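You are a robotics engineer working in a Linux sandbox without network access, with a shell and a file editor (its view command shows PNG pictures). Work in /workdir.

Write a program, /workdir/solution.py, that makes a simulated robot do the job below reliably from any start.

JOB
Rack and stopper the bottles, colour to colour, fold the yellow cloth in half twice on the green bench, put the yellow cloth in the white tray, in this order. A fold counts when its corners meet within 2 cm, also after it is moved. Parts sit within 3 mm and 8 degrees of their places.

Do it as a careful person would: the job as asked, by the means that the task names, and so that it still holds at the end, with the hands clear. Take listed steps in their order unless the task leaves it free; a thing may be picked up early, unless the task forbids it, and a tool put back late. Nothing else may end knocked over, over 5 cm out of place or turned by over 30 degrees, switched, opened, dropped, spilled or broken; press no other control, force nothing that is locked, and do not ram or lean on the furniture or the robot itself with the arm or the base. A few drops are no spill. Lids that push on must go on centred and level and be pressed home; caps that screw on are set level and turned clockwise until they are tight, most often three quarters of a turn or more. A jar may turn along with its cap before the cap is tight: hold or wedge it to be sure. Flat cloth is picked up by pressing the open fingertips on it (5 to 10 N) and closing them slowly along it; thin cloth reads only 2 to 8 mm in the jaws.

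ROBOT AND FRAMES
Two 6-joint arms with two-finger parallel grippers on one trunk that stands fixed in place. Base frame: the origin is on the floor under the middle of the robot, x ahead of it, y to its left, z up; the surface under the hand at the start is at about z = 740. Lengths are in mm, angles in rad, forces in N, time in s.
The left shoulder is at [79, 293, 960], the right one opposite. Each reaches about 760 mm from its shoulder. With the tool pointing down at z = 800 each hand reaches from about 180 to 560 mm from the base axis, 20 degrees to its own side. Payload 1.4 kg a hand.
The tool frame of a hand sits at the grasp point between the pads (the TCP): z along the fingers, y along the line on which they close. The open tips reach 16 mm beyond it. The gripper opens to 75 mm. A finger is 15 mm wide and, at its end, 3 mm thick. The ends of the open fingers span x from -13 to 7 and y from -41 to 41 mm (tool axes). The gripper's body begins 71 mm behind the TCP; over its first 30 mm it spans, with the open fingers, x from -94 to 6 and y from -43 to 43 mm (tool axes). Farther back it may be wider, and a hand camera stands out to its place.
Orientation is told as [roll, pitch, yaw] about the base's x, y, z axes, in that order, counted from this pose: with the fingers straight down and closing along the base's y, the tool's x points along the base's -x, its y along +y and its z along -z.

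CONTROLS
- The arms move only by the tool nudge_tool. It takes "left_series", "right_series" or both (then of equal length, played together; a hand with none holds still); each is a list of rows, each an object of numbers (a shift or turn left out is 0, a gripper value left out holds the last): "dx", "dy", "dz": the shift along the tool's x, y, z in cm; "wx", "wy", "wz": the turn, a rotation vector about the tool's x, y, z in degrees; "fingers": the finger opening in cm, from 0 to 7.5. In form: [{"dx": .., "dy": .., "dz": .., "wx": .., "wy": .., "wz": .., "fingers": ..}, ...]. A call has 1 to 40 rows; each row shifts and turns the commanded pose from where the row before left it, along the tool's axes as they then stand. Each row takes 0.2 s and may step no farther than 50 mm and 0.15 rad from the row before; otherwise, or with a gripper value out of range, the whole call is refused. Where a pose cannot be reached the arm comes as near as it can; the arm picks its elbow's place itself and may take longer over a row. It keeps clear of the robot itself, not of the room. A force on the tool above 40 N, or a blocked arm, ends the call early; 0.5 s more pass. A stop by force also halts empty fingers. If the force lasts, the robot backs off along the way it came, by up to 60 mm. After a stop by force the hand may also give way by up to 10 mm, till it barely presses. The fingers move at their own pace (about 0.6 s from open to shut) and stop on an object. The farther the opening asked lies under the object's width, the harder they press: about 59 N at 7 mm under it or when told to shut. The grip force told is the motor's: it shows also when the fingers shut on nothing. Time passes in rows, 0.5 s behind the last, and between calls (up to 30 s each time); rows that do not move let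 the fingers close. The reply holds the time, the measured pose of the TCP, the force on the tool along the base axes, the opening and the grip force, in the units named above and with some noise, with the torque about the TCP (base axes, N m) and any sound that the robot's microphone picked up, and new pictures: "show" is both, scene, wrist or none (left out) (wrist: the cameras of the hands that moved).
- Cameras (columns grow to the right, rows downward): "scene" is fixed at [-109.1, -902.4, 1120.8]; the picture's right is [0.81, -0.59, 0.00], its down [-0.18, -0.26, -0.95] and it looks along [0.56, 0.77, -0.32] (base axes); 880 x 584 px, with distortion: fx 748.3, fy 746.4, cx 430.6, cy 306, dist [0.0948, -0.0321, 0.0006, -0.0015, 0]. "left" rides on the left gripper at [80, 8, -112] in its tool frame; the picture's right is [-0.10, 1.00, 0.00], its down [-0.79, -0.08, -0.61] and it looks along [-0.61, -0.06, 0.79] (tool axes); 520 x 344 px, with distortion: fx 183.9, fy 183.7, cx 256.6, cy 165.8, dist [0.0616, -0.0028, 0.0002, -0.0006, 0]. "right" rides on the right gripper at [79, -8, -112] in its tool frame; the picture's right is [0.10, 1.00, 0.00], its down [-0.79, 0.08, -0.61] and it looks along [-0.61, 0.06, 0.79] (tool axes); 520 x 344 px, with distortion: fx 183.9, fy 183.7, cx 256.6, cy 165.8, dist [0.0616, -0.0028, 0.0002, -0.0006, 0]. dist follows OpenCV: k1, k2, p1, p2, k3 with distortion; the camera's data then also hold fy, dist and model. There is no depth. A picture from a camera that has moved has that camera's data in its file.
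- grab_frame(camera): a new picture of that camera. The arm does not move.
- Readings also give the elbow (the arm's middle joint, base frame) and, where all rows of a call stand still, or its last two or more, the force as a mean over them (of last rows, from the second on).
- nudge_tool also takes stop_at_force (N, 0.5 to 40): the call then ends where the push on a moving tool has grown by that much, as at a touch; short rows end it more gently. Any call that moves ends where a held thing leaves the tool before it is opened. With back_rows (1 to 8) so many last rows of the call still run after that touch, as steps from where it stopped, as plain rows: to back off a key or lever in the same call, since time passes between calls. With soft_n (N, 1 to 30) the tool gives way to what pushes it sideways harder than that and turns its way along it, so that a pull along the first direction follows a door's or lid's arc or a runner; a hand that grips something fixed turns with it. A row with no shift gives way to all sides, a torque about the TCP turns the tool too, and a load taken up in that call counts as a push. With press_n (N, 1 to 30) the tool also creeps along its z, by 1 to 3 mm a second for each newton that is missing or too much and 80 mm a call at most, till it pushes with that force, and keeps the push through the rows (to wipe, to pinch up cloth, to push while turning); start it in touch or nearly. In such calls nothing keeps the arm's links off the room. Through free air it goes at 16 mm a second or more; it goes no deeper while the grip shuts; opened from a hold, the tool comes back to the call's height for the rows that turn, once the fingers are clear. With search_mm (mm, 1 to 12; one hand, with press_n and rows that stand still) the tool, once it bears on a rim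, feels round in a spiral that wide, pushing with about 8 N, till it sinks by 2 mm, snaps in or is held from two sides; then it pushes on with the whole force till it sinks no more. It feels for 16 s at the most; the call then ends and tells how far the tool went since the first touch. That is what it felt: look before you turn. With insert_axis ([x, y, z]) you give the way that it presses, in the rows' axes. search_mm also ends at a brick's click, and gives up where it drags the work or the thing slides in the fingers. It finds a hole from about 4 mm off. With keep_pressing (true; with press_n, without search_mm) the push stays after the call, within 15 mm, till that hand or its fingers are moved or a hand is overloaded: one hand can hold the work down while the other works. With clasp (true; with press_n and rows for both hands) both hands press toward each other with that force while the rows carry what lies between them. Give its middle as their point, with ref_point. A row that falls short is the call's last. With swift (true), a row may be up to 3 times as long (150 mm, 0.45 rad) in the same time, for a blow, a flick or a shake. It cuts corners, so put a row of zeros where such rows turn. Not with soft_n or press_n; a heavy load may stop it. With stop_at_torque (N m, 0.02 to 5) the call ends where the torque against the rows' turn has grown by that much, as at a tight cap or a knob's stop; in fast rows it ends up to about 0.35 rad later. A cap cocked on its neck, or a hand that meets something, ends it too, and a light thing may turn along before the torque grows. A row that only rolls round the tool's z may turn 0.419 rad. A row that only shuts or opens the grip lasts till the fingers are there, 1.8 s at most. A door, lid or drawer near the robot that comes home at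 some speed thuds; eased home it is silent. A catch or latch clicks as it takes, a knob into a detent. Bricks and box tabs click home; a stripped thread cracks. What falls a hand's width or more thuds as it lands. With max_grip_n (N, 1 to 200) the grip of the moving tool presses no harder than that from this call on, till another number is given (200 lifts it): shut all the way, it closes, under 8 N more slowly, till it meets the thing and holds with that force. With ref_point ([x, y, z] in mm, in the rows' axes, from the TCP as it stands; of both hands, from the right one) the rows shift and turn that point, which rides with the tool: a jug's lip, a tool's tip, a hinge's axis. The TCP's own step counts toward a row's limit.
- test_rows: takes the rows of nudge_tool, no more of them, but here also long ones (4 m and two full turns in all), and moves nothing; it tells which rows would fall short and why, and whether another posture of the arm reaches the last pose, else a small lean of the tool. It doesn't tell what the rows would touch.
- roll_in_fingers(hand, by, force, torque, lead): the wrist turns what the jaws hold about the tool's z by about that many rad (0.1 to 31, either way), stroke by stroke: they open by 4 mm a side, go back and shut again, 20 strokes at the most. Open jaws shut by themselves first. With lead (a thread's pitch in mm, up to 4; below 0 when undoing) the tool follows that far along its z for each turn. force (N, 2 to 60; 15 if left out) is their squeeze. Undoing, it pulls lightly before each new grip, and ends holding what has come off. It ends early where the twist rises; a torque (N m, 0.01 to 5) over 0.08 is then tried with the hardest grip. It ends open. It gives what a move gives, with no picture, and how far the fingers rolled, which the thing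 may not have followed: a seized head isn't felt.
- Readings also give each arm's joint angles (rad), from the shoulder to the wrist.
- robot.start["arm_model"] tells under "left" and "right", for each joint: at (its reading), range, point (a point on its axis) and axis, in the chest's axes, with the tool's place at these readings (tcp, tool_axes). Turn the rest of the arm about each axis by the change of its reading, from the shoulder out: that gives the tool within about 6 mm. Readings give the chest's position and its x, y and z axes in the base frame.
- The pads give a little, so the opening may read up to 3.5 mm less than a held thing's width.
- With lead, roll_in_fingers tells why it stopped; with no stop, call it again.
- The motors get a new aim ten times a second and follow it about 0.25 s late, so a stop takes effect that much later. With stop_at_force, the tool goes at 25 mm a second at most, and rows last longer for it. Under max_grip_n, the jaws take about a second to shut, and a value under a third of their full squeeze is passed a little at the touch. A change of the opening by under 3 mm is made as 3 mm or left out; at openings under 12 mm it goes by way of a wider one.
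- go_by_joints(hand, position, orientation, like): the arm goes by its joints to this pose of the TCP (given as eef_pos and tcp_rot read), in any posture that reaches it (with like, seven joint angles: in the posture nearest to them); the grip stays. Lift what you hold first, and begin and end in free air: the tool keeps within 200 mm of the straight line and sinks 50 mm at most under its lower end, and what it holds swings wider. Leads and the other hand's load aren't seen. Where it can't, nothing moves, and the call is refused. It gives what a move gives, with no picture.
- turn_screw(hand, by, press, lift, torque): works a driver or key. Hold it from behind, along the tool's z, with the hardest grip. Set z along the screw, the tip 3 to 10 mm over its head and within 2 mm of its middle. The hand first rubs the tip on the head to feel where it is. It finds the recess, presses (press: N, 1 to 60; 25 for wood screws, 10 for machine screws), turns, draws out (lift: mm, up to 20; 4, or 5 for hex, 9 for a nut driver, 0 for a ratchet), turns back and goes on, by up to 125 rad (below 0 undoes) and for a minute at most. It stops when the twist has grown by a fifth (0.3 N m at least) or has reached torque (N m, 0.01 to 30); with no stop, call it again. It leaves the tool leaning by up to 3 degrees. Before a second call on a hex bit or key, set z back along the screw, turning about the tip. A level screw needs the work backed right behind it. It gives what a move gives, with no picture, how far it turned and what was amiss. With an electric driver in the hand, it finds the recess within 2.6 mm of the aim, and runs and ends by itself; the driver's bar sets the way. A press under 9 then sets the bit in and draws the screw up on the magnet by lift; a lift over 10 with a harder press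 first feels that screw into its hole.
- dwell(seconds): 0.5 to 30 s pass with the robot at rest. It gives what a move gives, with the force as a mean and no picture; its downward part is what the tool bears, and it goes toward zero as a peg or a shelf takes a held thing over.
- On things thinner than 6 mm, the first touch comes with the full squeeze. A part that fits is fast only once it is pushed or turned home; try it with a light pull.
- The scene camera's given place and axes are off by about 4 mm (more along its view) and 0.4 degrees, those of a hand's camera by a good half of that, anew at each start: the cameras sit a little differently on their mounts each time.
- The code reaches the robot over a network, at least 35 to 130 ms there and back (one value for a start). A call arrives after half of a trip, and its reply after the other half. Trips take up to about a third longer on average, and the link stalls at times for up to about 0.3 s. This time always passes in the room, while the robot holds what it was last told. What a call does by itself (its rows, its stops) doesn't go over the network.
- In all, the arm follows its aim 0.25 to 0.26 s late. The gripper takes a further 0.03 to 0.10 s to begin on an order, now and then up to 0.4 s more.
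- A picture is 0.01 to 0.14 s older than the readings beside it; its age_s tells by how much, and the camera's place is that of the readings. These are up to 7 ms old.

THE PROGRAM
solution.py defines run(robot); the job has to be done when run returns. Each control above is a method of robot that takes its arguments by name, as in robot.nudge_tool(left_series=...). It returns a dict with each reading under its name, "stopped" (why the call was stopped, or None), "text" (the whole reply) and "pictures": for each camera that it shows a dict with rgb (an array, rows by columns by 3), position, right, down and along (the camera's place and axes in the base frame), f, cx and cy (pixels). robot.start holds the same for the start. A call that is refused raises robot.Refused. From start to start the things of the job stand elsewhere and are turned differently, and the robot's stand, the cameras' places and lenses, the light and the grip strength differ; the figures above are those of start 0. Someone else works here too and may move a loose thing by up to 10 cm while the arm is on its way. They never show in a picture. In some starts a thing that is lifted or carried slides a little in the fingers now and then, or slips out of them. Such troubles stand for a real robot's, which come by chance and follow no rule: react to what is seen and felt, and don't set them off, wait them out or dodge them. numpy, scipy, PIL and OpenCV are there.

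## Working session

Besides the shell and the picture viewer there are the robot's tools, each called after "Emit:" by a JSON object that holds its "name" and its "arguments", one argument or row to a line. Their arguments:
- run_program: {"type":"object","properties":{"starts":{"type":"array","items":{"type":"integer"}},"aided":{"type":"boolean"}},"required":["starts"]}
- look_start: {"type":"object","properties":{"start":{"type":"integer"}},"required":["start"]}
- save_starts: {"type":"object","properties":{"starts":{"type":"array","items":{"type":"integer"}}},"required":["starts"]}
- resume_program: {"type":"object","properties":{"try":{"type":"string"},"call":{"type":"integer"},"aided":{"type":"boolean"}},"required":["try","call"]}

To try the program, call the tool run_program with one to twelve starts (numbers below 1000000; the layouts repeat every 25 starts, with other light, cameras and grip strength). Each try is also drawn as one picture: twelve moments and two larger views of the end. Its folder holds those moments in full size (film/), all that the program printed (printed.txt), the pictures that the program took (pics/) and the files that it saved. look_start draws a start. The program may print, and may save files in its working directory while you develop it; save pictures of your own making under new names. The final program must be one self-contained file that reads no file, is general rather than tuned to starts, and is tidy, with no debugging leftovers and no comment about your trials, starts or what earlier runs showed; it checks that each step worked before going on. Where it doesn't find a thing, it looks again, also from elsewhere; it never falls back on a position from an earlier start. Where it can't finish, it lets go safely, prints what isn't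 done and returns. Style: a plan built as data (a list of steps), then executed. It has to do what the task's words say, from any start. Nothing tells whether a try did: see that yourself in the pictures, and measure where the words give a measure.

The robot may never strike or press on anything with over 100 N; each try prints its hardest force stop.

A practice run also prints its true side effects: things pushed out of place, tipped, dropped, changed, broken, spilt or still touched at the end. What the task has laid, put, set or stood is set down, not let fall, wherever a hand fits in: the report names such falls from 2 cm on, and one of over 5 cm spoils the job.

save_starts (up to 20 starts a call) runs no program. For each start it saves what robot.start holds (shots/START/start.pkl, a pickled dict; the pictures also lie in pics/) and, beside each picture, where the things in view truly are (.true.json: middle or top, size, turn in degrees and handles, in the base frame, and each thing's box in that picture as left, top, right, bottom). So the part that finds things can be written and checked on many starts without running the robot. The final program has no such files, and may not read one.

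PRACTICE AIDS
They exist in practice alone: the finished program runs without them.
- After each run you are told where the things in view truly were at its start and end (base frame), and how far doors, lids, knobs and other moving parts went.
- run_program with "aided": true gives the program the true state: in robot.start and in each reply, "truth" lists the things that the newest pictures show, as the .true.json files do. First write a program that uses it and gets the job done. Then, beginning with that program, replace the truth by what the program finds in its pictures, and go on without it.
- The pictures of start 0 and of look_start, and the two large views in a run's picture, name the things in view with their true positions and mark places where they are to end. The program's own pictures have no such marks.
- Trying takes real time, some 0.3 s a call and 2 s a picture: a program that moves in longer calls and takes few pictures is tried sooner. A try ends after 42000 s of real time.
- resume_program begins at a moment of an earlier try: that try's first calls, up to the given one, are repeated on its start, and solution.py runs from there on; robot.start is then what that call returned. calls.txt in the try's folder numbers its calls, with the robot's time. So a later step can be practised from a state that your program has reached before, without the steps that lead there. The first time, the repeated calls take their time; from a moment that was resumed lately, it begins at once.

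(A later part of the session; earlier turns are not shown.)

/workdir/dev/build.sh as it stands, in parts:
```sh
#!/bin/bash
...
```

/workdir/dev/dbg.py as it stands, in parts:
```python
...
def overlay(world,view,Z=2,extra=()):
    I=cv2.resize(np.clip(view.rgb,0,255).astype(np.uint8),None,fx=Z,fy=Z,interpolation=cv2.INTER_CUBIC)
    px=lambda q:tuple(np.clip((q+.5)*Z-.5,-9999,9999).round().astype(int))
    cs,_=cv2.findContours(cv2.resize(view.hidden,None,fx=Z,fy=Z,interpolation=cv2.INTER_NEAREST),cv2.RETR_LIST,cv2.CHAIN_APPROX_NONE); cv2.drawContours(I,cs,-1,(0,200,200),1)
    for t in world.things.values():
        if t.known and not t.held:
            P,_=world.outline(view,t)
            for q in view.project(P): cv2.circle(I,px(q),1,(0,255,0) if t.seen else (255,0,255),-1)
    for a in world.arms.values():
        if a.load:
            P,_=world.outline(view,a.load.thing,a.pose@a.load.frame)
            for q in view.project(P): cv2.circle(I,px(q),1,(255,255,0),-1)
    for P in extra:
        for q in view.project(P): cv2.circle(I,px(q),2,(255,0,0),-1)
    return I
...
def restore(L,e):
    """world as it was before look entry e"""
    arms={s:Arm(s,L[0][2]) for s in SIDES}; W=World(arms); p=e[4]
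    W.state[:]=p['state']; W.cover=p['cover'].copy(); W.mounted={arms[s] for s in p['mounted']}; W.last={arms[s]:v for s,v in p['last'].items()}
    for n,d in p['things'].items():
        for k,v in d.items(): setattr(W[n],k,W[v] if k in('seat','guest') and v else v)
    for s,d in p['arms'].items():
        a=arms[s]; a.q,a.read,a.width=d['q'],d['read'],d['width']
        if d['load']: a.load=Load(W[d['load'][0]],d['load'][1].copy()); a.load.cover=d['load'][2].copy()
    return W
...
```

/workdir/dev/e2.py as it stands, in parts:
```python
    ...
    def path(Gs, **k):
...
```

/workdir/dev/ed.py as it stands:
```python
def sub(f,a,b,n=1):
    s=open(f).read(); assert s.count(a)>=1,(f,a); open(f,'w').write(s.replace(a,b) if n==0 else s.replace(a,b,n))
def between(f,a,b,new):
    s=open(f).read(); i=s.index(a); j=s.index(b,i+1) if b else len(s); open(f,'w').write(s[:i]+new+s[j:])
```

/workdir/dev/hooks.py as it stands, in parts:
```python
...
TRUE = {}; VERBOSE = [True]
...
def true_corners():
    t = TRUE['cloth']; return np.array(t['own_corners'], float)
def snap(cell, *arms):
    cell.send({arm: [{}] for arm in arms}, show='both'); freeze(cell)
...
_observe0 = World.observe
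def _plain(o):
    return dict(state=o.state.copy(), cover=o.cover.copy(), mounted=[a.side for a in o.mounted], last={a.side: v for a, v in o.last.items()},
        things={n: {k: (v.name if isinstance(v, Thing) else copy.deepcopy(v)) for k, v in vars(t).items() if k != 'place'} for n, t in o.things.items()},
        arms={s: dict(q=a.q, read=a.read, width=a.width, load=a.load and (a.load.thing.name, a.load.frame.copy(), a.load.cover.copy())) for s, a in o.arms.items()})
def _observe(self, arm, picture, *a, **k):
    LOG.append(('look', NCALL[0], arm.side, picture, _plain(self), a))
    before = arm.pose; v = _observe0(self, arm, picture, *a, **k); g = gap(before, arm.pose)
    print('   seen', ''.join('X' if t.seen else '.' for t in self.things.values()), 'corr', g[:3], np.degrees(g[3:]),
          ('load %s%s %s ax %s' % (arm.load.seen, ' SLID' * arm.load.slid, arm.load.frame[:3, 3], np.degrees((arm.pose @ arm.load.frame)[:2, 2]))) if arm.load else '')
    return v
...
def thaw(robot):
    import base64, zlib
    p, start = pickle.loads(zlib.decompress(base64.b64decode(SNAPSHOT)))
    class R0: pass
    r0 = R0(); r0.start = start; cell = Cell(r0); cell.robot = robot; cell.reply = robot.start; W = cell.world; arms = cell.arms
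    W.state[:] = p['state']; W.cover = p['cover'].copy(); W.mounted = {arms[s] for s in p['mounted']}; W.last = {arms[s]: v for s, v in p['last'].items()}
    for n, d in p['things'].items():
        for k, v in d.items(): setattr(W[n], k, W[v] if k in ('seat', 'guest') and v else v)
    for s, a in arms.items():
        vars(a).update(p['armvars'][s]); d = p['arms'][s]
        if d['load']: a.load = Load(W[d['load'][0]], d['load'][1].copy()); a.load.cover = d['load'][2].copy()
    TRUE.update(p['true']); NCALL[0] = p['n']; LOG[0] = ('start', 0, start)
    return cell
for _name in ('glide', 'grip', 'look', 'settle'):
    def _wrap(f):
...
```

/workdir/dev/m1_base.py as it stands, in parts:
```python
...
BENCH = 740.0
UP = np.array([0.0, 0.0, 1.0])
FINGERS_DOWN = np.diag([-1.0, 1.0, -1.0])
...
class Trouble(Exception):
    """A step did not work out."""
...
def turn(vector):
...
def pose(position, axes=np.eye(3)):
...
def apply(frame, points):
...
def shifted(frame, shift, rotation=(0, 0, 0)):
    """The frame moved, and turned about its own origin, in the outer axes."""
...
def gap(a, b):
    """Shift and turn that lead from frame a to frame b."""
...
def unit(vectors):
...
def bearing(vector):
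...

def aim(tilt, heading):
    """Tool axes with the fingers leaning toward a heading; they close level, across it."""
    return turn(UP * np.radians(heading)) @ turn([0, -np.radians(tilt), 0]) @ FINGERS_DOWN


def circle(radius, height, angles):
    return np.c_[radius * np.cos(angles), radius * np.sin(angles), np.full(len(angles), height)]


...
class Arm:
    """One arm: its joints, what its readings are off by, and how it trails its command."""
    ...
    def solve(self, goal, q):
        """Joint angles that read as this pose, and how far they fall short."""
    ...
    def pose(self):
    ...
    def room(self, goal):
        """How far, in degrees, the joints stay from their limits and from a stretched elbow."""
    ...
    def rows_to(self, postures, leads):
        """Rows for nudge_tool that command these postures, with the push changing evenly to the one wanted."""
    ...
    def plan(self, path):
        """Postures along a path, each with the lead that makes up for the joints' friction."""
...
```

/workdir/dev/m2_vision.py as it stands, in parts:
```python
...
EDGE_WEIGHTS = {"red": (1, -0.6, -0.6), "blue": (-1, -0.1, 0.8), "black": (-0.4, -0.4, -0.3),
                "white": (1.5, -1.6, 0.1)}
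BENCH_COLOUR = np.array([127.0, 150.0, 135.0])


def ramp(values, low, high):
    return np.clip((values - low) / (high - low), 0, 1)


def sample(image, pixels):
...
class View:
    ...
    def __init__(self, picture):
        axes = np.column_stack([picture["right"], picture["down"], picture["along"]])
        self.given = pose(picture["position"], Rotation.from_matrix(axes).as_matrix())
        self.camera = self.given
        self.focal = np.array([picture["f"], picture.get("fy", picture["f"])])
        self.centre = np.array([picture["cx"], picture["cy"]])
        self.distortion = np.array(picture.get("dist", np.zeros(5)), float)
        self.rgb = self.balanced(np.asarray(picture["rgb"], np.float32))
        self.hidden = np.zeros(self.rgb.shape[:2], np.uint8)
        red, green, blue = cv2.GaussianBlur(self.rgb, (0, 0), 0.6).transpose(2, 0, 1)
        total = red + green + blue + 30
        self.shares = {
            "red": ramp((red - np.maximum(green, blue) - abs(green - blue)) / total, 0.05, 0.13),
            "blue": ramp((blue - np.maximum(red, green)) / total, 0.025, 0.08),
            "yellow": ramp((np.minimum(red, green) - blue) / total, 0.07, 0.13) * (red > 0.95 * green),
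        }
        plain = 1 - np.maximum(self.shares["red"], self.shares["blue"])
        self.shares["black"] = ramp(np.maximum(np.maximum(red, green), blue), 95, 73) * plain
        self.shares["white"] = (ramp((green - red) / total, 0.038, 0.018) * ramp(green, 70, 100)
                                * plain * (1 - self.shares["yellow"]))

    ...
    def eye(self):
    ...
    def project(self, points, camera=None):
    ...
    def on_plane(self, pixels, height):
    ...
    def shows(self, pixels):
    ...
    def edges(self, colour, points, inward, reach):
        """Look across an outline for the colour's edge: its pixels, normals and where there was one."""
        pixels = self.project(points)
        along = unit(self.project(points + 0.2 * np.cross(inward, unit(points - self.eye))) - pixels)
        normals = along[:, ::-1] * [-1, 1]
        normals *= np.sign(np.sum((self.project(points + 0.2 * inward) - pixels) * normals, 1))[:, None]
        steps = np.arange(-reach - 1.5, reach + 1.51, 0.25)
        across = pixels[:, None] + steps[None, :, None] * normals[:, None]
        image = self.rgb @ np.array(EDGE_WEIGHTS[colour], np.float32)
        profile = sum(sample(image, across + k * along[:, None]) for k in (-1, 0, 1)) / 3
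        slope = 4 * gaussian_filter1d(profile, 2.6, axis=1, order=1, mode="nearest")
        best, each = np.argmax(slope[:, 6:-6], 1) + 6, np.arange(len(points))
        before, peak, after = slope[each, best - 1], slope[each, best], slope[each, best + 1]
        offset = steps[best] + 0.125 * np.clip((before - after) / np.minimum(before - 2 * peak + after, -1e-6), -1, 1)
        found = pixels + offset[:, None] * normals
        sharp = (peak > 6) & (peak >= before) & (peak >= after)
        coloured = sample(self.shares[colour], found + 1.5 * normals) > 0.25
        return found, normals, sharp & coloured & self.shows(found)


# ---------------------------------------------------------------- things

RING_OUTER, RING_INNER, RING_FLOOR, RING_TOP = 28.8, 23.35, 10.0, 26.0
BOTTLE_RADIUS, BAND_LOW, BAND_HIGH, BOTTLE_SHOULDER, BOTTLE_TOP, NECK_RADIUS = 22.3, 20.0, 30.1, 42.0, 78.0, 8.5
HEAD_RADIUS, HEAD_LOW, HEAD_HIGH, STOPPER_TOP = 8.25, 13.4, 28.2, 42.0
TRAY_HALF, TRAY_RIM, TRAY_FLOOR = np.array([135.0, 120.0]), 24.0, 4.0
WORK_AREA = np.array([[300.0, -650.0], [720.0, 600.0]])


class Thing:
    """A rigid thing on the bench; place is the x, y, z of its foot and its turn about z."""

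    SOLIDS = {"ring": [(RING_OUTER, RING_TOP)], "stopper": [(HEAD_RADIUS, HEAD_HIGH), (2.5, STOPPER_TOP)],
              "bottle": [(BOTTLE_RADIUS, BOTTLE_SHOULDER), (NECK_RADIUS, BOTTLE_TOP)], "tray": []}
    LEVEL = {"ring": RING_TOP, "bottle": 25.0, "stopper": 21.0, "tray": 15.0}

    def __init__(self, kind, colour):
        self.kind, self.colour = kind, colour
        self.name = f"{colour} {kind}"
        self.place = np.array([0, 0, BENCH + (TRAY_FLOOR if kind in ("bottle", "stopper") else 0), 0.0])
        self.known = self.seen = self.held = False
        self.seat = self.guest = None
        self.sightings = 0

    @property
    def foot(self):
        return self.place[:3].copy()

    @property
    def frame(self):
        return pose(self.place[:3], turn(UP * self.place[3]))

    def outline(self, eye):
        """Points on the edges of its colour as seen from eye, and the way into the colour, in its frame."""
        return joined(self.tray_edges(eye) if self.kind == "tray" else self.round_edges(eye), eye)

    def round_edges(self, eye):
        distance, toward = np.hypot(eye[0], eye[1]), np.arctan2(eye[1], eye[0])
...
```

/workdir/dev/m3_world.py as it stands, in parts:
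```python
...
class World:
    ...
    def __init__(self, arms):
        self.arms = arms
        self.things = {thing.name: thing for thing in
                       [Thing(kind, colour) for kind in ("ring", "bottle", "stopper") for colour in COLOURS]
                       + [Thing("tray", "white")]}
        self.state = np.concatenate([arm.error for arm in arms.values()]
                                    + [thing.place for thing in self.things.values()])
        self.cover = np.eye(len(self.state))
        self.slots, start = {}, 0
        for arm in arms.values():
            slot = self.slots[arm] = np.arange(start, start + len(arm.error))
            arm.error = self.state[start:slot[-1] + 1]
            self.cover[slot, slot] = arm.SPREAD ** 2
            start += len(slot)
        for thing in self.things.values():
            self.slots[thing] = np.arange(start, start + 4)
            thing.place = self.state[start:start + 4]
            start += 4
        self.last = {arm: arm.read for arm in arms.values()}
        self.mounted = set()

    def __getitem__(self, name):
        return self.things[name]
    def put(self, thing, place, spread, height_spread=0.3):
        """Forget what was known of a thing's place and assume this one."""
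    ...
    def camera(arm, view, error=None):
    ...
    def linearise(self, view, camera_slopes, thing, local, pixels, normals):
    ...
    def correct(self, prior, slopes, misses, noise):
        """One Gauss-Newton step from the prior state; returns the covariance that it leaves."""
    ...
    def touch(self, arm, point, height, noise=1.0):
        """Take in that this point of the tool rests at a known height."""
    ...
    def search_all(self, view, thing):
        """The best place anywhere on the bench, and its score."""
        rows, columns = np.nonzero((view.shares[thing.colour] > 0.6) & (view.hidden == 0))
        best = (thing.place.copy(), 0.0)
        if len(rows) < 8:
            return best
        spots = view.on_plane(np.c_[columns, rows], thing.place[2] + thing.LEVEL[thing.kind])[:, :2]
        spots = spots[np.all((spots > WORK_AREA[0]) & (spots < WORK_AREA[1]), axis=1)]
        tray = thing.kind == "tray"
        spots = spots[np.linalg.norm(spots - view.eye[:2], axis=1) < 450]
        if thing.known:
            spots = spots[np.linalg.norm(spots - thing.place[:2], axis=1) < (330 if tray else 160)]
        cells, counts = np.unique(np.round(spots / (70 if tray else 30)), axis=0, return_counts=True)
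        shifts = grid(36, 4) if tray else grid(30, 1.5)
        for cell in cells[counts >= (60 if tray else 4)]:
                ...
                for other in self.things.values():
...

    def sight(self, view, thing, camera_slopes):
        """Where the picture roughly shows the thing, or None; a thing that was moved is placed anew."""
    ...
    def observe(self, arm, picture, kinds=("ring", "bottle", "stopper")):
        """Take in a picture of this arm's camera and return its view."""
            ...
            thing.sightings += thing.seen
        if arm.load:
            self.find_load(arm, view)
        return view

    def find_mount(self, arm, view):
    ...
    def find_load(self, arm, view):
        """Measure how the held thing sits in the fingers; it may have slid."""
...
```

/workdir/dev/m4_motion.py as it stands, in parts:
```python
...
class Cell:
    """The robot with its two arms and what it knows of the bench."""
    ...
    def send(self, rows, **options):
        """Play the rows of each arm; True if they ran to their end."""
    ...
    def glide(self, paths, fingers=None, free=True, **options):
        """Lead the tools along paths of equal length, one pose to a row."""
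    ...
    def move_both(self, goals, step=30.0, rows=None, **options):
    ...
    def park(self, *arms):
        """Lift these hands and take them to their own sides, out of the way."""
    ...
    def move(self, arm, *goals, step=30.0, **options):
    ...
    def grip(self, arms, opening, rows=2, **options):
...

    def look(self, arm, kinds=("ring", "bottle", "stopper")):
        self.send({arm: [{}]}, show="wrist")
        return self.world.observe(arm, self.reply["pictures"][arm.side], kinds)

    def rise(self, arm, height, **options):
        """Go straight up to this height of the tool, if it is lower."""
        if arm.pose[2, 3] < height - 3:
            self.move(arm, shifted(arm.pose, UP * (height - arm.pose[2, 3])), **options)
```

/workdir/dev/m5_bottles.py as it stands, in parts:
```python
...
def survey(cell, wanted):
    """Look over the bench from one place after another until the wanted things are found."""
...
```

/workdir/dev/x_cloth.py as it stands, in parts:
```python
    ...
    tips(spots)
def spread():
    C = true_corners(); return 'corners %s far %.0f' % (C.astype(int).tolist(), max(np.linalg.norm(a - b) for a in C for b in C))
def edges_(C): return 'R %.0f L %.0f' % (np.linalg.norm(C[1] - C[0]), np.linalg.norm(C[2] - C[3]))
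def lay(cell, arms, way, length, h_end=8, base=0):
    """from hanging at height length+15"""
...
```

View /workdir/pics/a.png

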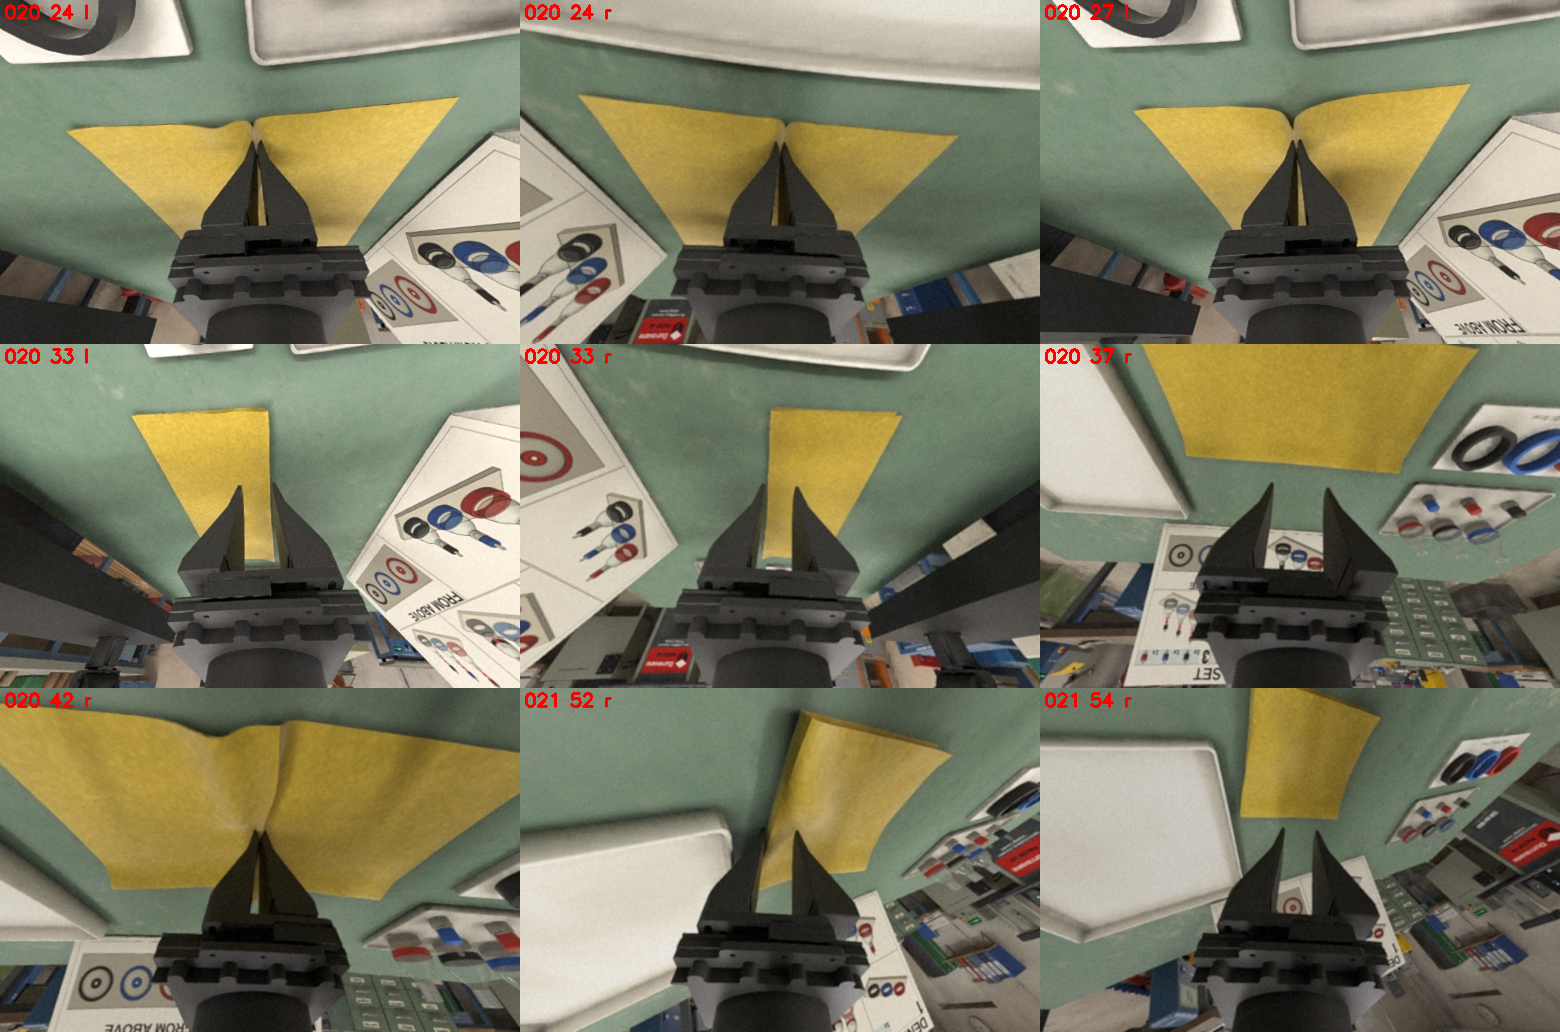

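```bash
cd /workdir/dev; mkdir -p old; cp m[0-9]_*.py hooks.py old/; python3 - <<'E'
from ed import *
between('m1_base.py','def aim(tilt, heading):','def circle(','''def aim(tilt, heading, roll=0.0):
    """Tool axes with the fingers leaning toward a heading and, by roll, to its left; they close across it."""
    return turn(UP * np.radians(heading)) @ turn([np.radians(roll), 0, 0]) @ turn([0, -np.radians(tilt), 0]) @ FINGERS_DOWN


def toward(heading):
    return np.array([np.cos(np.radians(heading)), np.sin(np.radians(heading))])


''')
sub('m1_base.py','''    return turn(UP * np.radians(heading)) @ turn([np.radians(roll), 0, 0]) @ turn([0, -np.radians(tilt), 0]) @ FINGERS_DOWN
''','''    return Rotation.from_euler("yxz", [-tilt, roll, heading], degrees=True).as_matrix() @ FINGERS_DOWN
''')
sub('m2_vision.py','''"white": (1.5, -1.6, 0.1)}''','''"white": (1.5, -1.6, 0.1), "yellow": (1, -0.3, -0.7)}''')
sub('m2_vision.py','''        self.shares["white"] = (''','''        self.shares["green"] = ramp((green - np.maximum(red, blue)) / total, 0.005, 0.02)
        self.shares["white"] = (''')
sub('m2_vision.py','''        return found, normals, sharp & coloured & self.shows(found)
''','''        return found, normals, sharp & coloured & self.shows(found)

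    def cloth_rim(self, height=BENCH + 2):
        """The rim of the yellow patches on the bench, and where it is the cloth's own and not cut off."""
        patch = cv2.morphologyEx(((self.shares["yellow"] > 0.5) & (self.hidden == 0)).astype(np.uint8),
                                 cv2.MORPH_OPEN, np.ones((2, 2)))
        blind = cv2.dilate(self.hidden, np.ones((7, 7)), borderValue=1)
        points, own = [np.zeros((0, 3))], [np.zeros(0, bool)]
        for contour in cv2.findContours(patch, cv2.RETR_EXTERNAL, cv2.CHAIN_APPROX_NONE)[0]:
            if cv2.contourArea(contour) > 150:
                rim = self.on_plane(contour[:, 0], height)
                if np.mean(in_work_area(rim)) > 0.8:
                    points.append(rim)
                    own.append(blind[contour[:, 0, 1], contour[:, 0, 0]] == 0)
        return np.vstack(points), np.concatenate(own)

    def cloth_corner(self, rim, own, diagonal):
        """The pixel of the cloth's corner that lies farthest along this diagonal; None if it is not in sight."""
        tip = rim[np.argmax(rim[:, :2] @ diagonal)]
        distance = np.linalg.norm(rim - tip, axis=1)
        if not own[distance < 15].all() or np.linalg.norm(tip - self.eye) > 3.5 * (self.eye[2] - BENCH):
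            return None
        across, normals, offsets = np.cross(UP, np.r_[diagonal, 0]), [], []
        for side in (-1, 1):
            leg = rim[own & (distance > 10) & (distance < 40) & (side * (rim - tip) @ across > 0)]
            if len(leg) < 4:
                return None
            along = unit(np.mean(leg - tip, axis=0))
            points, inward = tip + np.arange(6, 40, 2)[:, None] * along, side * np.cross(UP, along)
            pixels, sides, good = self.edges("yellow", points, np.tile(inward, (len(points), 1)), 3)
            good &= sample(self.shares["green"], pixels - 4 * sides) > 0.4
            if good.sum() < 7:
                return None
            found = self.on_plane(pixels[good], tip[2])[:, :2].astype(np.float32)
            dx, dy, x, y = cv2.fitLine(found, cv2.DIST_HUBER, 0, 0.01, 0.01).ravel()
            normals.append([-dy, dx])
            offsets.append(dx * y - dy * x)
        if abs(np.linalg.det(normals)) < 0.7:
            return None
        corner = np.r_[np.linalg.solve(normals, offsets), tip[2]]
        return self.project(corner) if np.linalg.norm(corner - tip) < 12 else None
''')
sub('m2_vision.py','''WORK_AREA = np.array([[300.0, -650.0], [720.0, 600.0]])
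''','''DIAGONALS = {"near right": (-1, -1), "far right": (1, -1), "far left": (1, 1), "near left": (-1, 1)}
''')
sub('m2_vision.py','''BENCH_COLOUR = np.array([127.0, 150.0, 135.0])
''','''BENCH_COLOUR = np.array([127.0, 150.0, 135.0])
WORK_AREA = np.array([[220.0, -700.0], [730.0, 620.0]])


def in_work_area(points):
    return np.all((points[:, :2] > WORK_AREA[0]) & (points[:, :2] < WORK_AREA[1]), axis=1)
''')
sub('m3_world.py','''spots[np.all((spots > WORK_AREA[0]) & (spots < WORK_AREA[1]), axis=1)]''','spots[in_work_area(spots)]')
sub('m3_world.py','''        self.state = np.concatenate([arm.error for arm in arms.values()]
                                    + [thing.place for thing in self.things.values()])
''','''        self.corners = [Thing("corner", name) for name in DIAGONALS]
        landmarks = list(self.things.values()) + self.corners
        self.state = np.concatenate([arm.error for arm in arms.values()] + [thing.place for thing in landmarks])
''')
sub('m3_world.py','''        for thing in self.things.values():
            self.slots[thing] = np.arange''','''        for thing in landmarks:
            self.slots[thing] = np.arange''')
sub('m3_world.py','''        for thing in self.things.values():
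            slot = self.slots[thing][:2]''','''        for thing in list(self.things.values()) + self.corners:
            slot = self.slots[thing][:2]''')
sub('m3_world.py','''        if arm.load:
            self.find_load(arm, view)
        return view
''','''        if "corner" in kinds:
            self.find_corners(arm, view, camera_slopes)
        if arm.load:
            self.find_load(arm, view)
        return view

    def forget_cloth(self, heights=(2, 2, 2, 2)):
        """The cloth has been handled: its corners lie elsewhere, about this high over the bench."""
        for corner, height in zip(self.corners, heights):
            corner.known, corner.sightings, corner.place[2] = False, 0, BENCH + height
            corner.rest = height

    @property
    def cloth(self):
        """The x and y of the cloth's corners: near right, far right, far left, near left."""
        return np.array([corner.place[:2] for corner in self.corners])

    def find_corners(self, arm, view, camera_slopes):
        """Take in the corners of the cloth that the picture shows; if it was moved, start anew."""
        rim, own = view.cloth_rim()
        found = {}
        for corner, diagonal in zip(self.corners, DIAGONALS.values()):
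            pixel = view.cloth_corner(rim, own, diagonal) if len(rim) else None
            corner.seen = pixel is not None
            if corner.seen:
                found[corner] = pixel

        def rows(corner):
            slopes, misses = self.linearise(view, camera_slopes, corner, np.zeros((2, 3)), found[corner], np.eye(2))
            blur = (0.4 + 0.15 * corner.rest) * view.focal[0] / np.linalg.norm(corner.foot - view.eye)
            return slopes, misses, np.full(2, np.hypot(0.5, blur))

        for corner in found:
            if corner.known:
                slopes, misses, noise = rows(corner)
                if misses @ np.linalg.solve(slopes @ self.cover @ slopes.T + np.diag(noise ** 2), misses) > 30:
                    self.forget_cloth([each.rest for each in self.corners])
        for corner, pixel in found.items():
            if not corner.known:
                self.put(corner, view.on_plane([pixel], BENCH + corner.rest)[0], 100, 1.5 + 0.4 * corner.rest)
            corner.sightings += 1
        prior, cover = self.state.copy(), self.cover
        for _ in range(3 if found else 0):
            cover = self.correct(prior, *(np.concatenate(part) for part in zip(*map(rows, found))))
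            view.camera = self.camera(arm, view)
        self.cover = cover
''')
sub('m3_world.py','''        self.mounted = set()
''','''        self.mounted = set()
        self.forget_cloth()
''')
between('m4_motion.py','    def look(self, arm','    def rise(','''    def look(self, arm, kinds=("ring", "bottle", "stopper")):
        return self.look_both([arm], kinds)[0]

    def look_both(self, arms, kinds):
        self.send({arm: [{}] for arm in arms}, show="wrist")
        return [self.world.observe(arm, self.reply["pictures"][arm.side], kinds) for arm in arms]

    def push(self, arms, force):
        """Press down with this force from where the tools are."""
        for arm in arms:
            arm.push_wanted = force
        self.send({arm: arm.rows_to([arm.q] * 3, [arm.lead] * 3) for arm in arms})

    def trace(self, stations, step=10.0, **options):
        """Lead the tools at an even pace through stations, each a pose for every arm."""
        paths = {arm: [arm.pose] for arm in stations[0]}
        for station in stations:
            ways = {arm: gap(paths[arm][-1], goal) for arm, goal in station.items()}
            length = max(max(np.linalg.norm(way[:3]), 200 * np.linalg.norm(way[3:])) for way in ways.values())
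            shares = np.linspace(0, 1, max(2, int(np.ceil(length / step))) + 1)[1:]
            for arm, way in ways.items():
                paths[arm] += [shifted(paths[arm][-1], share * way[:3], share * way[3:]) for share in shares]
        return self.glide({arm: path[1:] for arm, path in paths.items()}, **options)

''')
E
python3 - <<'E'
import sys; sys.path.insert(0,'/workdir/dev')
from dbg import *
a=turn(UP*np.radians(30))@turn([np.radians(20),0,0])@turn([0,-np.radians(10),0])@FINGERS_DOWN
print(np.abs(a-aim(10,30,20)).max())
st=pickle.load(open('/workdir/shots/5/start.pkl','rb')); L,R=Arm('left',st),Arm('right',st)
TIP=np.array([5,0,16.])
def tip_at(p,h,t,hd,r=0):
    ax=aim(t,hd,r); return pose(np.r_[p[:2],BENCH+h]-ax@TIP,ax)
for yc in (-160,-110,-60,-10,40):
    print('yc',yc)
    for arm,s in ((L,1),(R,-1)):
        y=yc+s*148
        for t in (10,15,20,25,30,35):
            rs=[arm.room(tip_at([x,y],h,t,-90*s,r*s)) for x,h,r in [(514,0,0),(514,45,0),(514,110,0),(514,110,15),(505,160,20),(440,122,20),(380,90,15),(290,10,0),(290,110,0)]]
            print('  ',arm.side,t,np.round(rs))
            if min(rs)>10: break
        print('   look',arm.room(pose([400,yc+.35*(arm.base[1]-yc),BENCH+190],aim(10,0))).__round__(),arm.room(pose([320,yc+.35*(arm.base[1]-yc),BENCH+190],aim(10,0))).__round__())
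    print('   fold2',np.round([R.room(tip_at([x,yc+dy],h,10,0,r)) for x,dy,h,r in [(357,0,0,0),(357,0,110,0),(357,0,150,15),(357,50,185,25),(357,80,185,25),(357,100,185,25),(357,-130,12,25),(357,-130,0,35)]]))
    for t in (10,15,20,25): print('   tray',t,np.round([R.room(tip_at([x,yc-330+dy],h,t,0,r)) for x,dy,h,r in [(510,60,80,35),(510,-10,60,35),(510,-70,20,15),(510,-70,20,0),(510,-70,120,0)]]))
E
```

```text
2.220446049250313e-16
yc -160
   left 10 [-19. -24. -27.  23.  29.  47.  51.  57.  38.]
   left 15 [-14. -12. -21.  33.  37.  53.  57.  63.  44.]
   left 20 [ 13.   3. -13.  41.  43.  58.  63.  63.  50.]
   left 25 [25. 20. -6. 47. 48. 64. 68. 58. 56.]
   left 30 [33. 30. 18. 53. 54. 66. 63. 53. 61.]
   look 14 23
   right 10 [29. 29. 20. 29. 29. 30. 30. 30. 30.]
   look 30 33
   fold2 [56. 44. 43. 43. 44. 45. 51. 52.]
   tray 10 [ -5. -34. -25.  16. -11.]
   tray 15 [ 14. -18.  -9.  32.  13.]
   tray 20 [27. -3. 18. 44. 29.]
   tray 25 [38. 22. 34. 53. 39.]
yc -110
   left 10 [15.  6. -9. 37. 37. 52. 56. 62. 41.]
   left 15 [26. 21. -5. 42. 42. 57. 61. 57. 46.]
   left 20 [34. 29. 16. 47. 47. 62. 63. 53. 51.]
   look 19 25
   right 10 [35. 33. 21. 36. 36. 38. 40. 32. 41.]
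   look 29 32
   fold2 [63. 42. 44. 45. 45. 45. 48. 49.]
   tray 10 [ 15. -44.   4.  35.  14.]
   tray 15 [27. 11. 27. 45. 26.]
   tray 20 [38. 25. 39. 54. 36.]
   tray 25 [48. 37. 49. 63. 45.]
yc -60
   left 10 [32. 25. 11. 42. 42. 56. 59. 52. 43.]
   look 22 28
   right 10 [40. 33. 20. 43. 43. 46. 46. 35. 42.]
   look 27 31
   fold2 [59. 38. 44. 45. 45. 44. 47. 46.]
   tray 10 [25. 13. 27. 40. 21.]
   tray 15 [36. 26. 38. 50. 31.]
   tray 20 [47. 37. 48. 59. 41.]
   tray 25 [49. 47. 57. 68. 49.]
yc -10
   left 10 [37. 29. 17. 45. 45. 56. 54. 44. 44.]
   look 25 29
   right 10 [38. 31. 18. 46. 46. 53. 52. 41. 44.]
   look 25 30
   fold2 [53. 34. 42. 44. 43. 42. 48. 46.]
   tray 10 [34. 25. 35. 44. 25.]
   tray 15 [44. 36. 45. 53. 35.]
   tray 20 [51. 47. 54. 62. 44.]
   tray 25 [52. 49. 64. 71. 52.]
yc 40
   left 10 [39. 32. 20. 45. 46. 49. 48. 37. 43.]
   look 27 31
   right 10 [34. 27. 14. 44. 43. 57. 59. 49. 44.]
   look 23 28
   fold2 [46. 27. 39. 42. 39. 37. 51. 47.]
   tray 10 [41. 34. 41. 46. 27.]
   tray 15 [51. 45. 50. 55. 37.]
   tray 20 [53. 51. 60. 64. 46.]
   tray 25 [54. 51. 69. 73. 54.]
```

```bash
cd /workdir/dev; cat > m6_cloth.py <<'E'


# ---------------------------------------------------------------- the cloth

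TIP = np.array([5.0, 0.0, 16.0])
PINCH_OPENING, PINCH_INSET, SCOOP_OPENING = 42.0, 20.0, 36.0
EVERYTHING = ("ring", "bottle", "stopper", "tray", "corner")


def tip_at(point, height, tilt, heading, roll=0.0, tip=TIP):
    """The tool's pose with its fingertips over a point, this high over the bench."""
    axes = aim(tilt, heading, roll)
    return pose(np.r_[point[:2], BENCH + height] - axes @ tip, axes)


def tip_of(arm):
    return apply(arm.pose, TIP)


def least_tilt(arm, poses_for):
    """The steepest lean of the fingers at which the arm reaches all the poses."""
    for tilt in range(10, 45, 5):
        if all(arm.room(goal) > 14 for goal in poses_for(tilt)):
            return tilt
    raise Trouble(f"the cloth is out of the {arm.side} arm's reach")


def cloth_size(world):
    """The cloth's depth away from the robot and its width."""
    near_right, far_right, far_left, near_left = world.cloth
    return (np.linalg.norm(far_right + far_left - near_right - near_left) / 2,
            np.linalg.norm(near_left + far_left - near_right - far_right) / 2)


def cloth_heading(world):
    near_right, far_right, far_left, near_left = world.cloth
    return bearing(near_left + far_left - near_right - far_right) - 90


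def find_tray(cell):
    """Find the white tray and look at it from several sides, which also tells how the right arm is off."""
    arm, tray = cell.right, cell.world["white tray"]
    cell.rise(arm, BENCH + 170)
    for y in (-380, -260, -480, -140):
        cell.move(arm, pose([400, y, BENCH + 210], aim(12, 0)), fingers=75)
        cell.look(arm, EVERYTHING)
        if tray.seen:
            break
    else:
        raise Trouble("cannot find the white tray")
    for back, left, height, tilt, heading in ((110, -50, 150, 5, 40), (50, 70, 170, 20, -40), (120, 100, 190, 15, 15)):
        goal = pose(tray.foot + [-back, left, height], aim(tilt, heading))
        if arm.room(goal) > 8:
            cell.move(arm, goal)
            cell.look(arm, EVERYTHING)


def find_cloth(cell, arm, middle, looks=2):
    """Look at the cloth from above until each of its corners was seen."""
    world = cell.world
    for corner in world.corners:
        corner.sightings = 0
    cell.rise(arm, BENCH + 170)
    for back, aside in ((125, 0.3), (95, 0), (160, 0.15), (60, 0.45), (190, 0), (125, -0.15), (20, 0.2), (125, 0.6)):
        spot = np.array([max(middle[0] - back, 255), middle[1] + aside * (arm.base[1] - middle[1]), BENCH + 185])
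        goal = pose(spot, aim(10, 0, -np.clip((arm.base[1] - spot[1]) / 25, -15, 15)))
        if arm.room(goal) > 8:
            cell.move(arm, goal, fingers=20)
            rim = cell.look(arm, EVERYTHING).cloth_rim()[0]
            if all(corner.sightings >= looks for corner in world.corners):
                return
            if len(rim):
                middle = (rim.min(0) + rim.max(0))[:2] / 2
    if not all(corner.sightings for corner in world.corners):
        raise Trouble("cannot find the corners of the cloth")


def press_on(cell, spots, tilts, force):
    """Set the open fingertips on the cloth and press; spots() tells each hand's point and heading."""
    world, arms = cell.world, list(tilts)
    drift = {arm: np.zeros(2) for arm in arms}

    def goals(height, roll=0):
        return {arm: tip_at(point - drift[arm], height, tilts[arm], heading, -roll * np.sin(np.radians(heading)))
                for arm, (point, heading) in spots().items() if arm in arms}

    for height, roll in ((130, 15), (70, 5), (30, 0)):
        cell.move_both(goals(height, roll), fingers=PINCH_OPENING)
        cell.look_both(arms, EVERYTHING)
    for attempt in range(8):
        cell.move_both(goals(10), step=10)
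        cell.move_both(goals(1), step=4, free=False)
        cell.push(arms, force)
        for arm in arms:
            world.touch(arm, TIP, BENCH + 1.5, 1.5)
        cell.look_both(arms, ["corner"])
        misses = {arm: tip_of(arm)[:2] - point for arm, (point, _) in spots().items()}
        arms = [arm for arm in arms if abs(misses[arm] @ arm.pose[:2, 1]) > 1.8 + 0.2 * attempt
                or np.linalg.norm(misses[arm]) > 7]
        if not arms:
            return cell.push(list(tilts), force)
        for arm in arms:
            drift[arm] += 0.6 * misses[arm]
        cell.push(arms, 0)
        cell.move_both({arm: shifted(arm.pose, UP * 25) for arm in arms}, step=10)
    raise Trouble("cannot set the fingers on the middle of the cloth")


def closing(opening):
    """Openings that shut the fingers slowly."""
    return [*np.linspace(opening, 12, int((opening - 12) / 3.3) + 1)[1:], 6, 0]


def pinch(cell, arms):
    """Gather a ridge of cloth between the pressing fingers."""
    rows = [row for width in closing(PINCH_OPENING) for row in ({"fingers": width / 10, "dz": 0.001}, {"dz": -0.001})]
    cell.send({arm: rows + [{}, {}] for arm in arms}, max_grip_n=200)


def fold_lengthwise(cell):
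    """With both hands, lift the cloth by its middle line and lay it down with the crease toward the robot."""
    world, left, right = cell.world, cell.left, cell.right

    def spots():
        near_right, far_right, far_left, near_left = world.cloth
        heading = cloth_heading(world)
        inward = PINCH_INSET * toward(heading + 90)
        return {left: ((near_left + far_left) / 2 - inward, heading - 90),
                right: ((near_right + far_right) / 2 + inward, heading + 90)}

    def course(arm, point, heading, tilt):
        side = 1 if arm is left else -1
        y = world.cloth[:, 1].mean() + side * span / 2
        return [tip_at(point, 30, tilt, heading), tip_at(point, 100, tilt, heading, 12 * side)] + [
            tip_at((x, y), height, tilt, -90 * side, roll * side) for x, height, roll in
            ((505, 160, 20), (505, 160, 20), (490, 132, 20), (440, 122, 20), (380, 90, 15), (290, 10, 0))]

    span = cloth_size(world)[1] - 2 * PINCH_INSET
    tilts = {arm: least_tilt(arm, lambda tilt: course(arm, *spot, tilt)) for arm, spot in spots().items()}
    press_on(cell, spots, tilts, 6)
    before, headings = world.cloth, {arm: heading for arm, (_, heading) in spots().items()}
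    span = np.linalg.norm(tip_of(left) - tip_of(right))
    courses = {arm: course(arm, tip_of(arm), headings[arm], tilts[arm]) for arm in tilts}
    pinch(cell, tilts)
    world.forget_cloth([corner.place[2] - BENCH for corner in world.corners])
    cell.look_both(tilts, ["corner"])
    print("RESULT pinch 1", (world.cloth - before).round(1).tolist(), left.width, right.width)
    cell.push(tilts, 0)
    cell.trace([dict(zip(courses, station)) for station in zip(*courses.values())])
    cell.grip(tilts, 24)
    world.forget_cloth((5, 3, 3, 5))
    cell.move_both({arm: shifted(arm.pose, UP * 100) for arm in tilts}, step=12)
    cell.look_both(tilts, ["corner"])
    cell.park(left, right)


def fold_across(cell):
    """With the right hand, lift the doubled cloth by its middle and lay it down with the crease to the right."""
    world, arm = cell.world, cell.right

    def spots():
        return {arm: (world.cloth.mean(0), cloth_heading(world))}

    def course(point, heading, tilt):
        return [tip_at(point, 30, tilt, heading), tip_at(point, 110, tilt, heading, 5)] + [
            tip_at(point + [0, y], height, tilt, 0, 25) for y, height in
            ((40, 185), (80, 185), (60, 150), (-10, 100), (-80, 52), (-140, 12))]

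    tilt = least_tilt(arm, lambda tilt: course(*spots()[arm], tilt))
    press_on(cell, spots, {arm: tilt}, 7)
    before, stations = world.cloth, course(tip_of(arm)[:2], cloth_heading(world), tilt)
    pinch(cell, [arm])
    world.forget_cloth([corner.place[2] - BENCH for corner in world.corners])
    cell.look(arm, ["corner"])
    print("RESULT pinch 2", (world.cloth - before).round(1).tolist(), arm.width)
    cell.push([arm], 0)
    cell.trace([{arm: station} for station in stations], step=9)
    cell.grip([arm], 24)
    world.forget_cloth((9, 9, 4, 4))
    cell.move(arm, shifted(arm.pose, UP * 120), step=12)


def scoop(cell, arm, foot, heading, tilt):
    """Slide the lower finger under the raised crease and shut the upper one on it."""
    def at(width, back=0.0, height=1.0):
        return tip_at(foot - back * toward(heading + 90), height, tilt, heading, 35, TIP - [0, width / 2, 0])

    cell.move(arm, at(SCOOP_OPENING, 22, 50), fingers=SCOOP_OPENING)
    cell.move(arm, at(SCOOP_OPENING, 22, 8), step=10)
    cell.move(arm, at(SCOOP_OPENING, 20), at(SCOOP_OPENING), step=4, free=False)
    widths = closing(SCOOP_OPENING)
    postures, leads = arm.plan([at(width, 0, 3 - 2 * width / SCOOP_OPENING) for width in widths for _ in range(2)])
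    rows, arm.lead = arm.rows_to(postures, leads), leads[-1]
    for row, width in zip(rows[::2], widths):
        row["fingers"] = width / 10
    cell.send({arm: rows + [{}, {}]}, max_grip_n=200)


def lay_in_tray(cell):
    """Take the folded cloth by its crease and draw it over the rim into the tray."""
    world, arm, tray = cell.world, cell.right, cell.world["white tray"]
    near_right, far_right = world.cloth[:2]
    heading = bearing(far_right - near_right)
    foot = (near_right + far_right) / 2 + 10 * toward(heading + 90)
    along = (np.degrees(tray.place[3]) + 45) % 90 - 45

    def course(tilt):
        return [tip_at(tray.foot[:2] + y * toward(along + 90), height, tilt, along, roll)
                for y, height, roll in ((60, 80, 30), (-10, 60, 25), (-70, 20, 15))]

    tilt = least_tilt(arm, course)
    scoop(cell, arm, foot, heading, 10)
    print("RESULT scoop", foot, heading, arm.width)
    start = tip_of(arm)[:2]
    stations = [shifted(arm.pose, UP * 30), tip_at(start + [35, -10], 80, 10, heading / 2, 35)] + course(tilt)
    cell.trace([{arm: station} for station in stations], step=9)
    cell.grip([arm], 26)
    world.forget_cloth((13, 13, 8, 8))
    cell.move(arm, shifted(arm.pose, UP * 70), step=12)
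E
python3 - <<'E'
from ed import *
sub('hooks.py',"for n, t in o.things.items()},","for n, t in _all(o).items()},")
sub('hooks.py',"def _plain(o):","def _all(o): return dict(o.things, **{c.name: c for c in o.corners})\ndef _plain(o):")
sub('hooks.py',"setattr(W[n], k, W[v]","setattr(_all(W)[n], k, W[v]")
sub('hooks.py',"''.join('X' if t.seen else '.' for t in self.things.values()),","''.join('X' if t.seen else '.' for t in self.things.values()), ' '.join(('%s%s' % ('*' * c.seen, (c.foot - [0, 0, BENCH]).round().astype(int))) if c.known else '-' for c in self.corners) if a and 'corner' in a[0] else '',")
sub('hooks.py',"for _name in ('glide', 'grip', 'look', 'settle'):","for _name in ('glide', 'grip', 'look_both', 'settle'):")
sub('hooks.py',"def snap(","""def spread():
    if 'cloth' not in TRUE: return ''
    C = true_corners(); return 'corners %s pairs %.0f %.0f far %.0f' % (C.astype(int).tolist(), np.linalg.norm(C[1] - C[0]), np.linalg.norm(C[2] - C[3]), max(np.linalg.norm(a - b) for a in C for b in C))
def snap(""")
sub('dbg.py',"setattr(W[n],k,","setattr(dict(W.things,**{c.name:c for c in W.corners})[n],k,")
sub('dbg.py',"    for P in extra:","""    for c in world.corners:
        if c.known: cv2.circle(I,px(view.project(c.foot)),4,(255,0,0) if c.seen else (255,0,255),1)
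    for P in extra:""")
E
cat > c1.py <<'E'
def main(robot):
    cell = Cell(robot); W = cell.world; L, R = cell.left, cell.right
    cell.park(L, R)
    survey(cell, [t for t in W.things.values() if t.kind != 'tray'])
    find_cloth(cell, L, W['blue ring'].foot[:2] + [70, -320]); cell.park(L)
    find_tray(cell)
    find_cloth(cell, R, W.cloth.mean(0), 1); cell.park(R)
    print('RESULT flat', cloth_size(W), cloth_heading(W), spread())
    fold_lengthwise(cell)
    find_cloth(cell, R, W.cloth.mean(0))
    print('RESULT half', cloth_size(W), cloth_heading(W), spread())
    fold_across(cell)
    find_cloth(cell, R, tip_of(R)[:2] + [0, 80])
    print('RESULT quarter', cloth_size(W), cloth_heading(W), spread())
    lay_in_tray(cell); cell.park(R); snap(cell, R)
    print('RESULT end', spread())
E
./build.sh c1.py
```

```text
1481 ../solution.py
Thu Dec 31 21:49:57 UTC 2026
```

Emit:
{"name": "run_program", "arguments": {
  "starts": [0,5,2],
  "aided": true
}}

```text
start 0: the program ran to its end; ended at 45 s after 24 calls; force stops 0; side effects: none; picture: runs/029_start0/film.png
truly, at the start (base frame, mm): bottle rack middle [440.0, 160.0, 753.0], turned -90.0 degrees; red density bottle middle [638.0, 95.0, 783.0], turned -90.0 degrees; red stopper middle [569.0, 167.0, 765.0], turned -90.0 degrees; blue density bottle middle [639.0, 239.0, 783.0], turned -90.0 degrees; blue stopper middle [568.0, 95.0, 765.0], turned -90.0 degrees; black density bottle middle [639.0, 167.0, 783.0], turned -90.0 degrees; black stopper middle [569.0, 239.0, 765.0], turned -90.0 degrees; yellow cloth middle [514.0, -160.0, 741.0], its own corners [[367.0, -326.0, 741.0], [664.0, -329.0, 742.0], [662.0, 10.0, 741.0], [364.0, 6.0, 746.0]], 100% lying open; green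 bench top [520.0, -160.0, 740.0], turned -90.0 degrees; cloth tray top [510.0, -490.0, 744.0], turned -90.0 degrees; bottle tray middle [609.0, 167.0, 748.0], turned -90.0 degrees; white tray middle [510.0, -490.0, 752.0], turned -90.0 degrees; density bottle leaflet middle [785.0, -198.0, 873.0], turned -95.0 degrees
truly, at the end (base frame, mm): bottle rack middle [440.0, 160.0, 753.0], turned -90.0 degrees; red density bottle middle [638.0, 95.0, 783.0], turned -90.0 degrees; red stopper middle [569.0, 167.0, 765.0], turned -90.0 degrees; blue density bottle middle [639.0, 239.0, 783.0], turned -90.0 degrees; blue stopper middle [568.0, 95.0, 765.0], turned -90.0 degrees; black density bottle middle [639.0, 167.0, 783.0], turned -90.0 degrees; black stopper middle [569.0, 239.0, 765.0], turned -90.0 degrees; yellow cloth middle [514.0, -160.0, 741.0], its own corners [[367.0, -326.0, 741.0], [664.0, -329.0, 742.0], [662.0, 10.0, 741.0], [364.0, 6.0, 746.0]], 100% lying open; green bench top [520.0, -160.0, 740.0], turned -90.0 degrees; cloth tray top [510.0, -490.0, 744.0], turned -90.0 degrees; bottle tray middle [609.0, 167.0, 748.0], turned -90.0 degrees; density bottle leaflet middle [785.0, -198.0, 873.0], turned -95.0 degrees; white tray middle [510.0, -490.0, 752.0], turned -90.0 degrees

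start 5: the program ran to its end; ended at 199 s after 97 calls; force stops 0; side effects: none; picture: runs/029_start5/film.png
truly, at the start (base frame, mm): bottle rack middle [440.0, 360.0, 753.0], turned -90.0 degrees; red density bottle middle [620.0, 288.0, 783.0], turned -90.0 degrees; red stopper middle [550.0, 360.0, 765.0], turned -90.0 degrees; blue density bottle middle [620.0, 432.0, 783.0], turned -90.0 degrees; blue stopper middle [550.0, 288.0, 765.0], turned -90.0 degrees; black density bottle middle [620.0, 360.0, 783.0], turned -90.0 degrees; black stopper middle [550.0, 432.0, 765.0], turned -90.0 degrees; yellow cloth middle [514.0, 40.0, 741.0], its own corners [[367.0, -126.0, 741.0], [664.0, -129.0, 742.0], [662.0, 210.0, 741.0], [364.0, 206.0, 746.0]], 100% lying open; green bench top [520.0, 40.0, 740.0], turned -90.0 degrees; cloth tray top [510.0, -290.0, 744.0], turned -90.0 degrees; white tray middle [510.0, -290.0, 752.0], turned -90.0 degrees
truly, at the end (base frame, mm): bottle rack middle [440.0, 360.0, 753.0], turned -90.0 degrees; red density bottle middle [620.0, 288.0, 783.0], turned -90.0 degrees; red stopper middle [550.0, 360.0, 765.0], turned -90.0 degrees; blue density bottle middle [620.0, 432.0, 783.0], turned -90.0 degrees; blue stopper middle [550.0, 288.0, 765.0], turned -90.0 degrees; black density bottle middle [620.0, 360.0, 783.0], turned -90.0 degrees; black stopper middle [550.0, 432.0, 765.0], turned -90.0 degrees; yellow cloth middle [495.0, -292.0, 748.0], its own corners [[563.0, -209.0, 746.0], [567.0, -218.0, 745.0], [569.0, -212.0, 747.0], [554.0, -203.0, 747.0]], 27% lying open; green bench top [520.0, 40.0, 740.0], turned -90.0 degrees; cloth tray top [510.0, -290.0, 744.0], turned -90.0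 degrees; white tray middle [510.0, -290.0, 752.0], turned -90.0 degrees; bottle tray middle [590.0, 360.0, 748.0], turned -90.0 degrees
truly, parts that move: chest of test sheets this monday drawer slides from 0 (shut) to 260 (open) mm: 0 at the start, 0 to 0 on the way, 0 at the end; chest of test sheets this tuesday drawer slides from 0 (shut) to 260 (open) mm: 0 at the start, 0 to 0 on the way, 0 at the end

start 2: the program ran to its end; ended at 207 s after 95 calls; force stops 0; side effects: none; picture: runs/029_start2/film.png
truly, at the start (base frame, mm): bottle rack middle [440.0, 260.0, 753.0], turned -90.0 degrees; red density bottle middle [637.0, 177.0, 783.0], turned -90.0 degrees; red stopper middle [568.0, 249.0, 765.0], turned -90.0 degrees; blue density bottle middle [638.0, 321.0, 783.0], turned -90.0 degrees; blue stopper middle [567.0, 177.0, 765.0], turned -90.0 degrees; black density bottle middle [638.0, 249.0, 783.0], turned -90.0 degrees; black stopper middle [568.0, 321.0, 765.0], turned -90.0 degrees; yellow cloth middle [514.0, -60.0, 741.0], its own corners [[367.0, -226.0, 741.0], [664.0, -229.0, 742.0], [662.0, 110.0, 741.0], [364.0, 106.0, 746.0]], 100% lying open; green bench top [520.0, -60.0, 740.0], turned -90.0 degrees; cloth tray top [510.0, -390.0, 744.0], turned -90.0 degrees; white tray middle [510.0, -390.0, 752.0], turned -90.0 degrees
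truly, at the end (base frame, mm): bottle rack middle [440.0, 260.0, 753.0], turned -90.0 degrees; red density bottle middle [637.0, 177.0, 783.0], turned -90.0 degrees; red stopper middle [568.0, 249.0, 765.0], turned -90.0 degrees; blue density bottle middle [638.0, 321.0, 783.0], turned -90.0 degrees; blue stopper middle [567.0, 177.0, 765.0], turned -90.0 degrees; black density bottle middle [638.0, 249.0, 783.0], turned -90.0 degrees; black stopper middle [568.0, 321.0, 765.0], turned -90.0 degrees; yellow cloth middle [505.0, -390.0, 748.0], its own corners [[565.0, -306.0, 747.0], [575.0, -314.0, 745.0], [581.0, -310.0, 747.0], [576.0, -308.0, 746.0]], 27% lying open; green bench top [520.0, -60.0, 740.0], turned -90.0 degrees; cloth tray top [510.0, -390.0, 744.0], turned -90.0 degrees; white tray middle [510.0, -390.0, 752.0], turned -90.0 degrees; bottle tray middle [608.0, 249.0, 748.0], turned -90.0 degrees
truly, parts that move: chest of test sheets this monday drawer slides from 0 (shut) to 260 (open) mm: 0 at the start, 0 to 0 on the way, 0 at the end; chest of test sheets this tuesday drawer slides from 0 (shut) to 260 (open) mm: 0 at the start, 0 to 0 on the way, 0 at the end
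```

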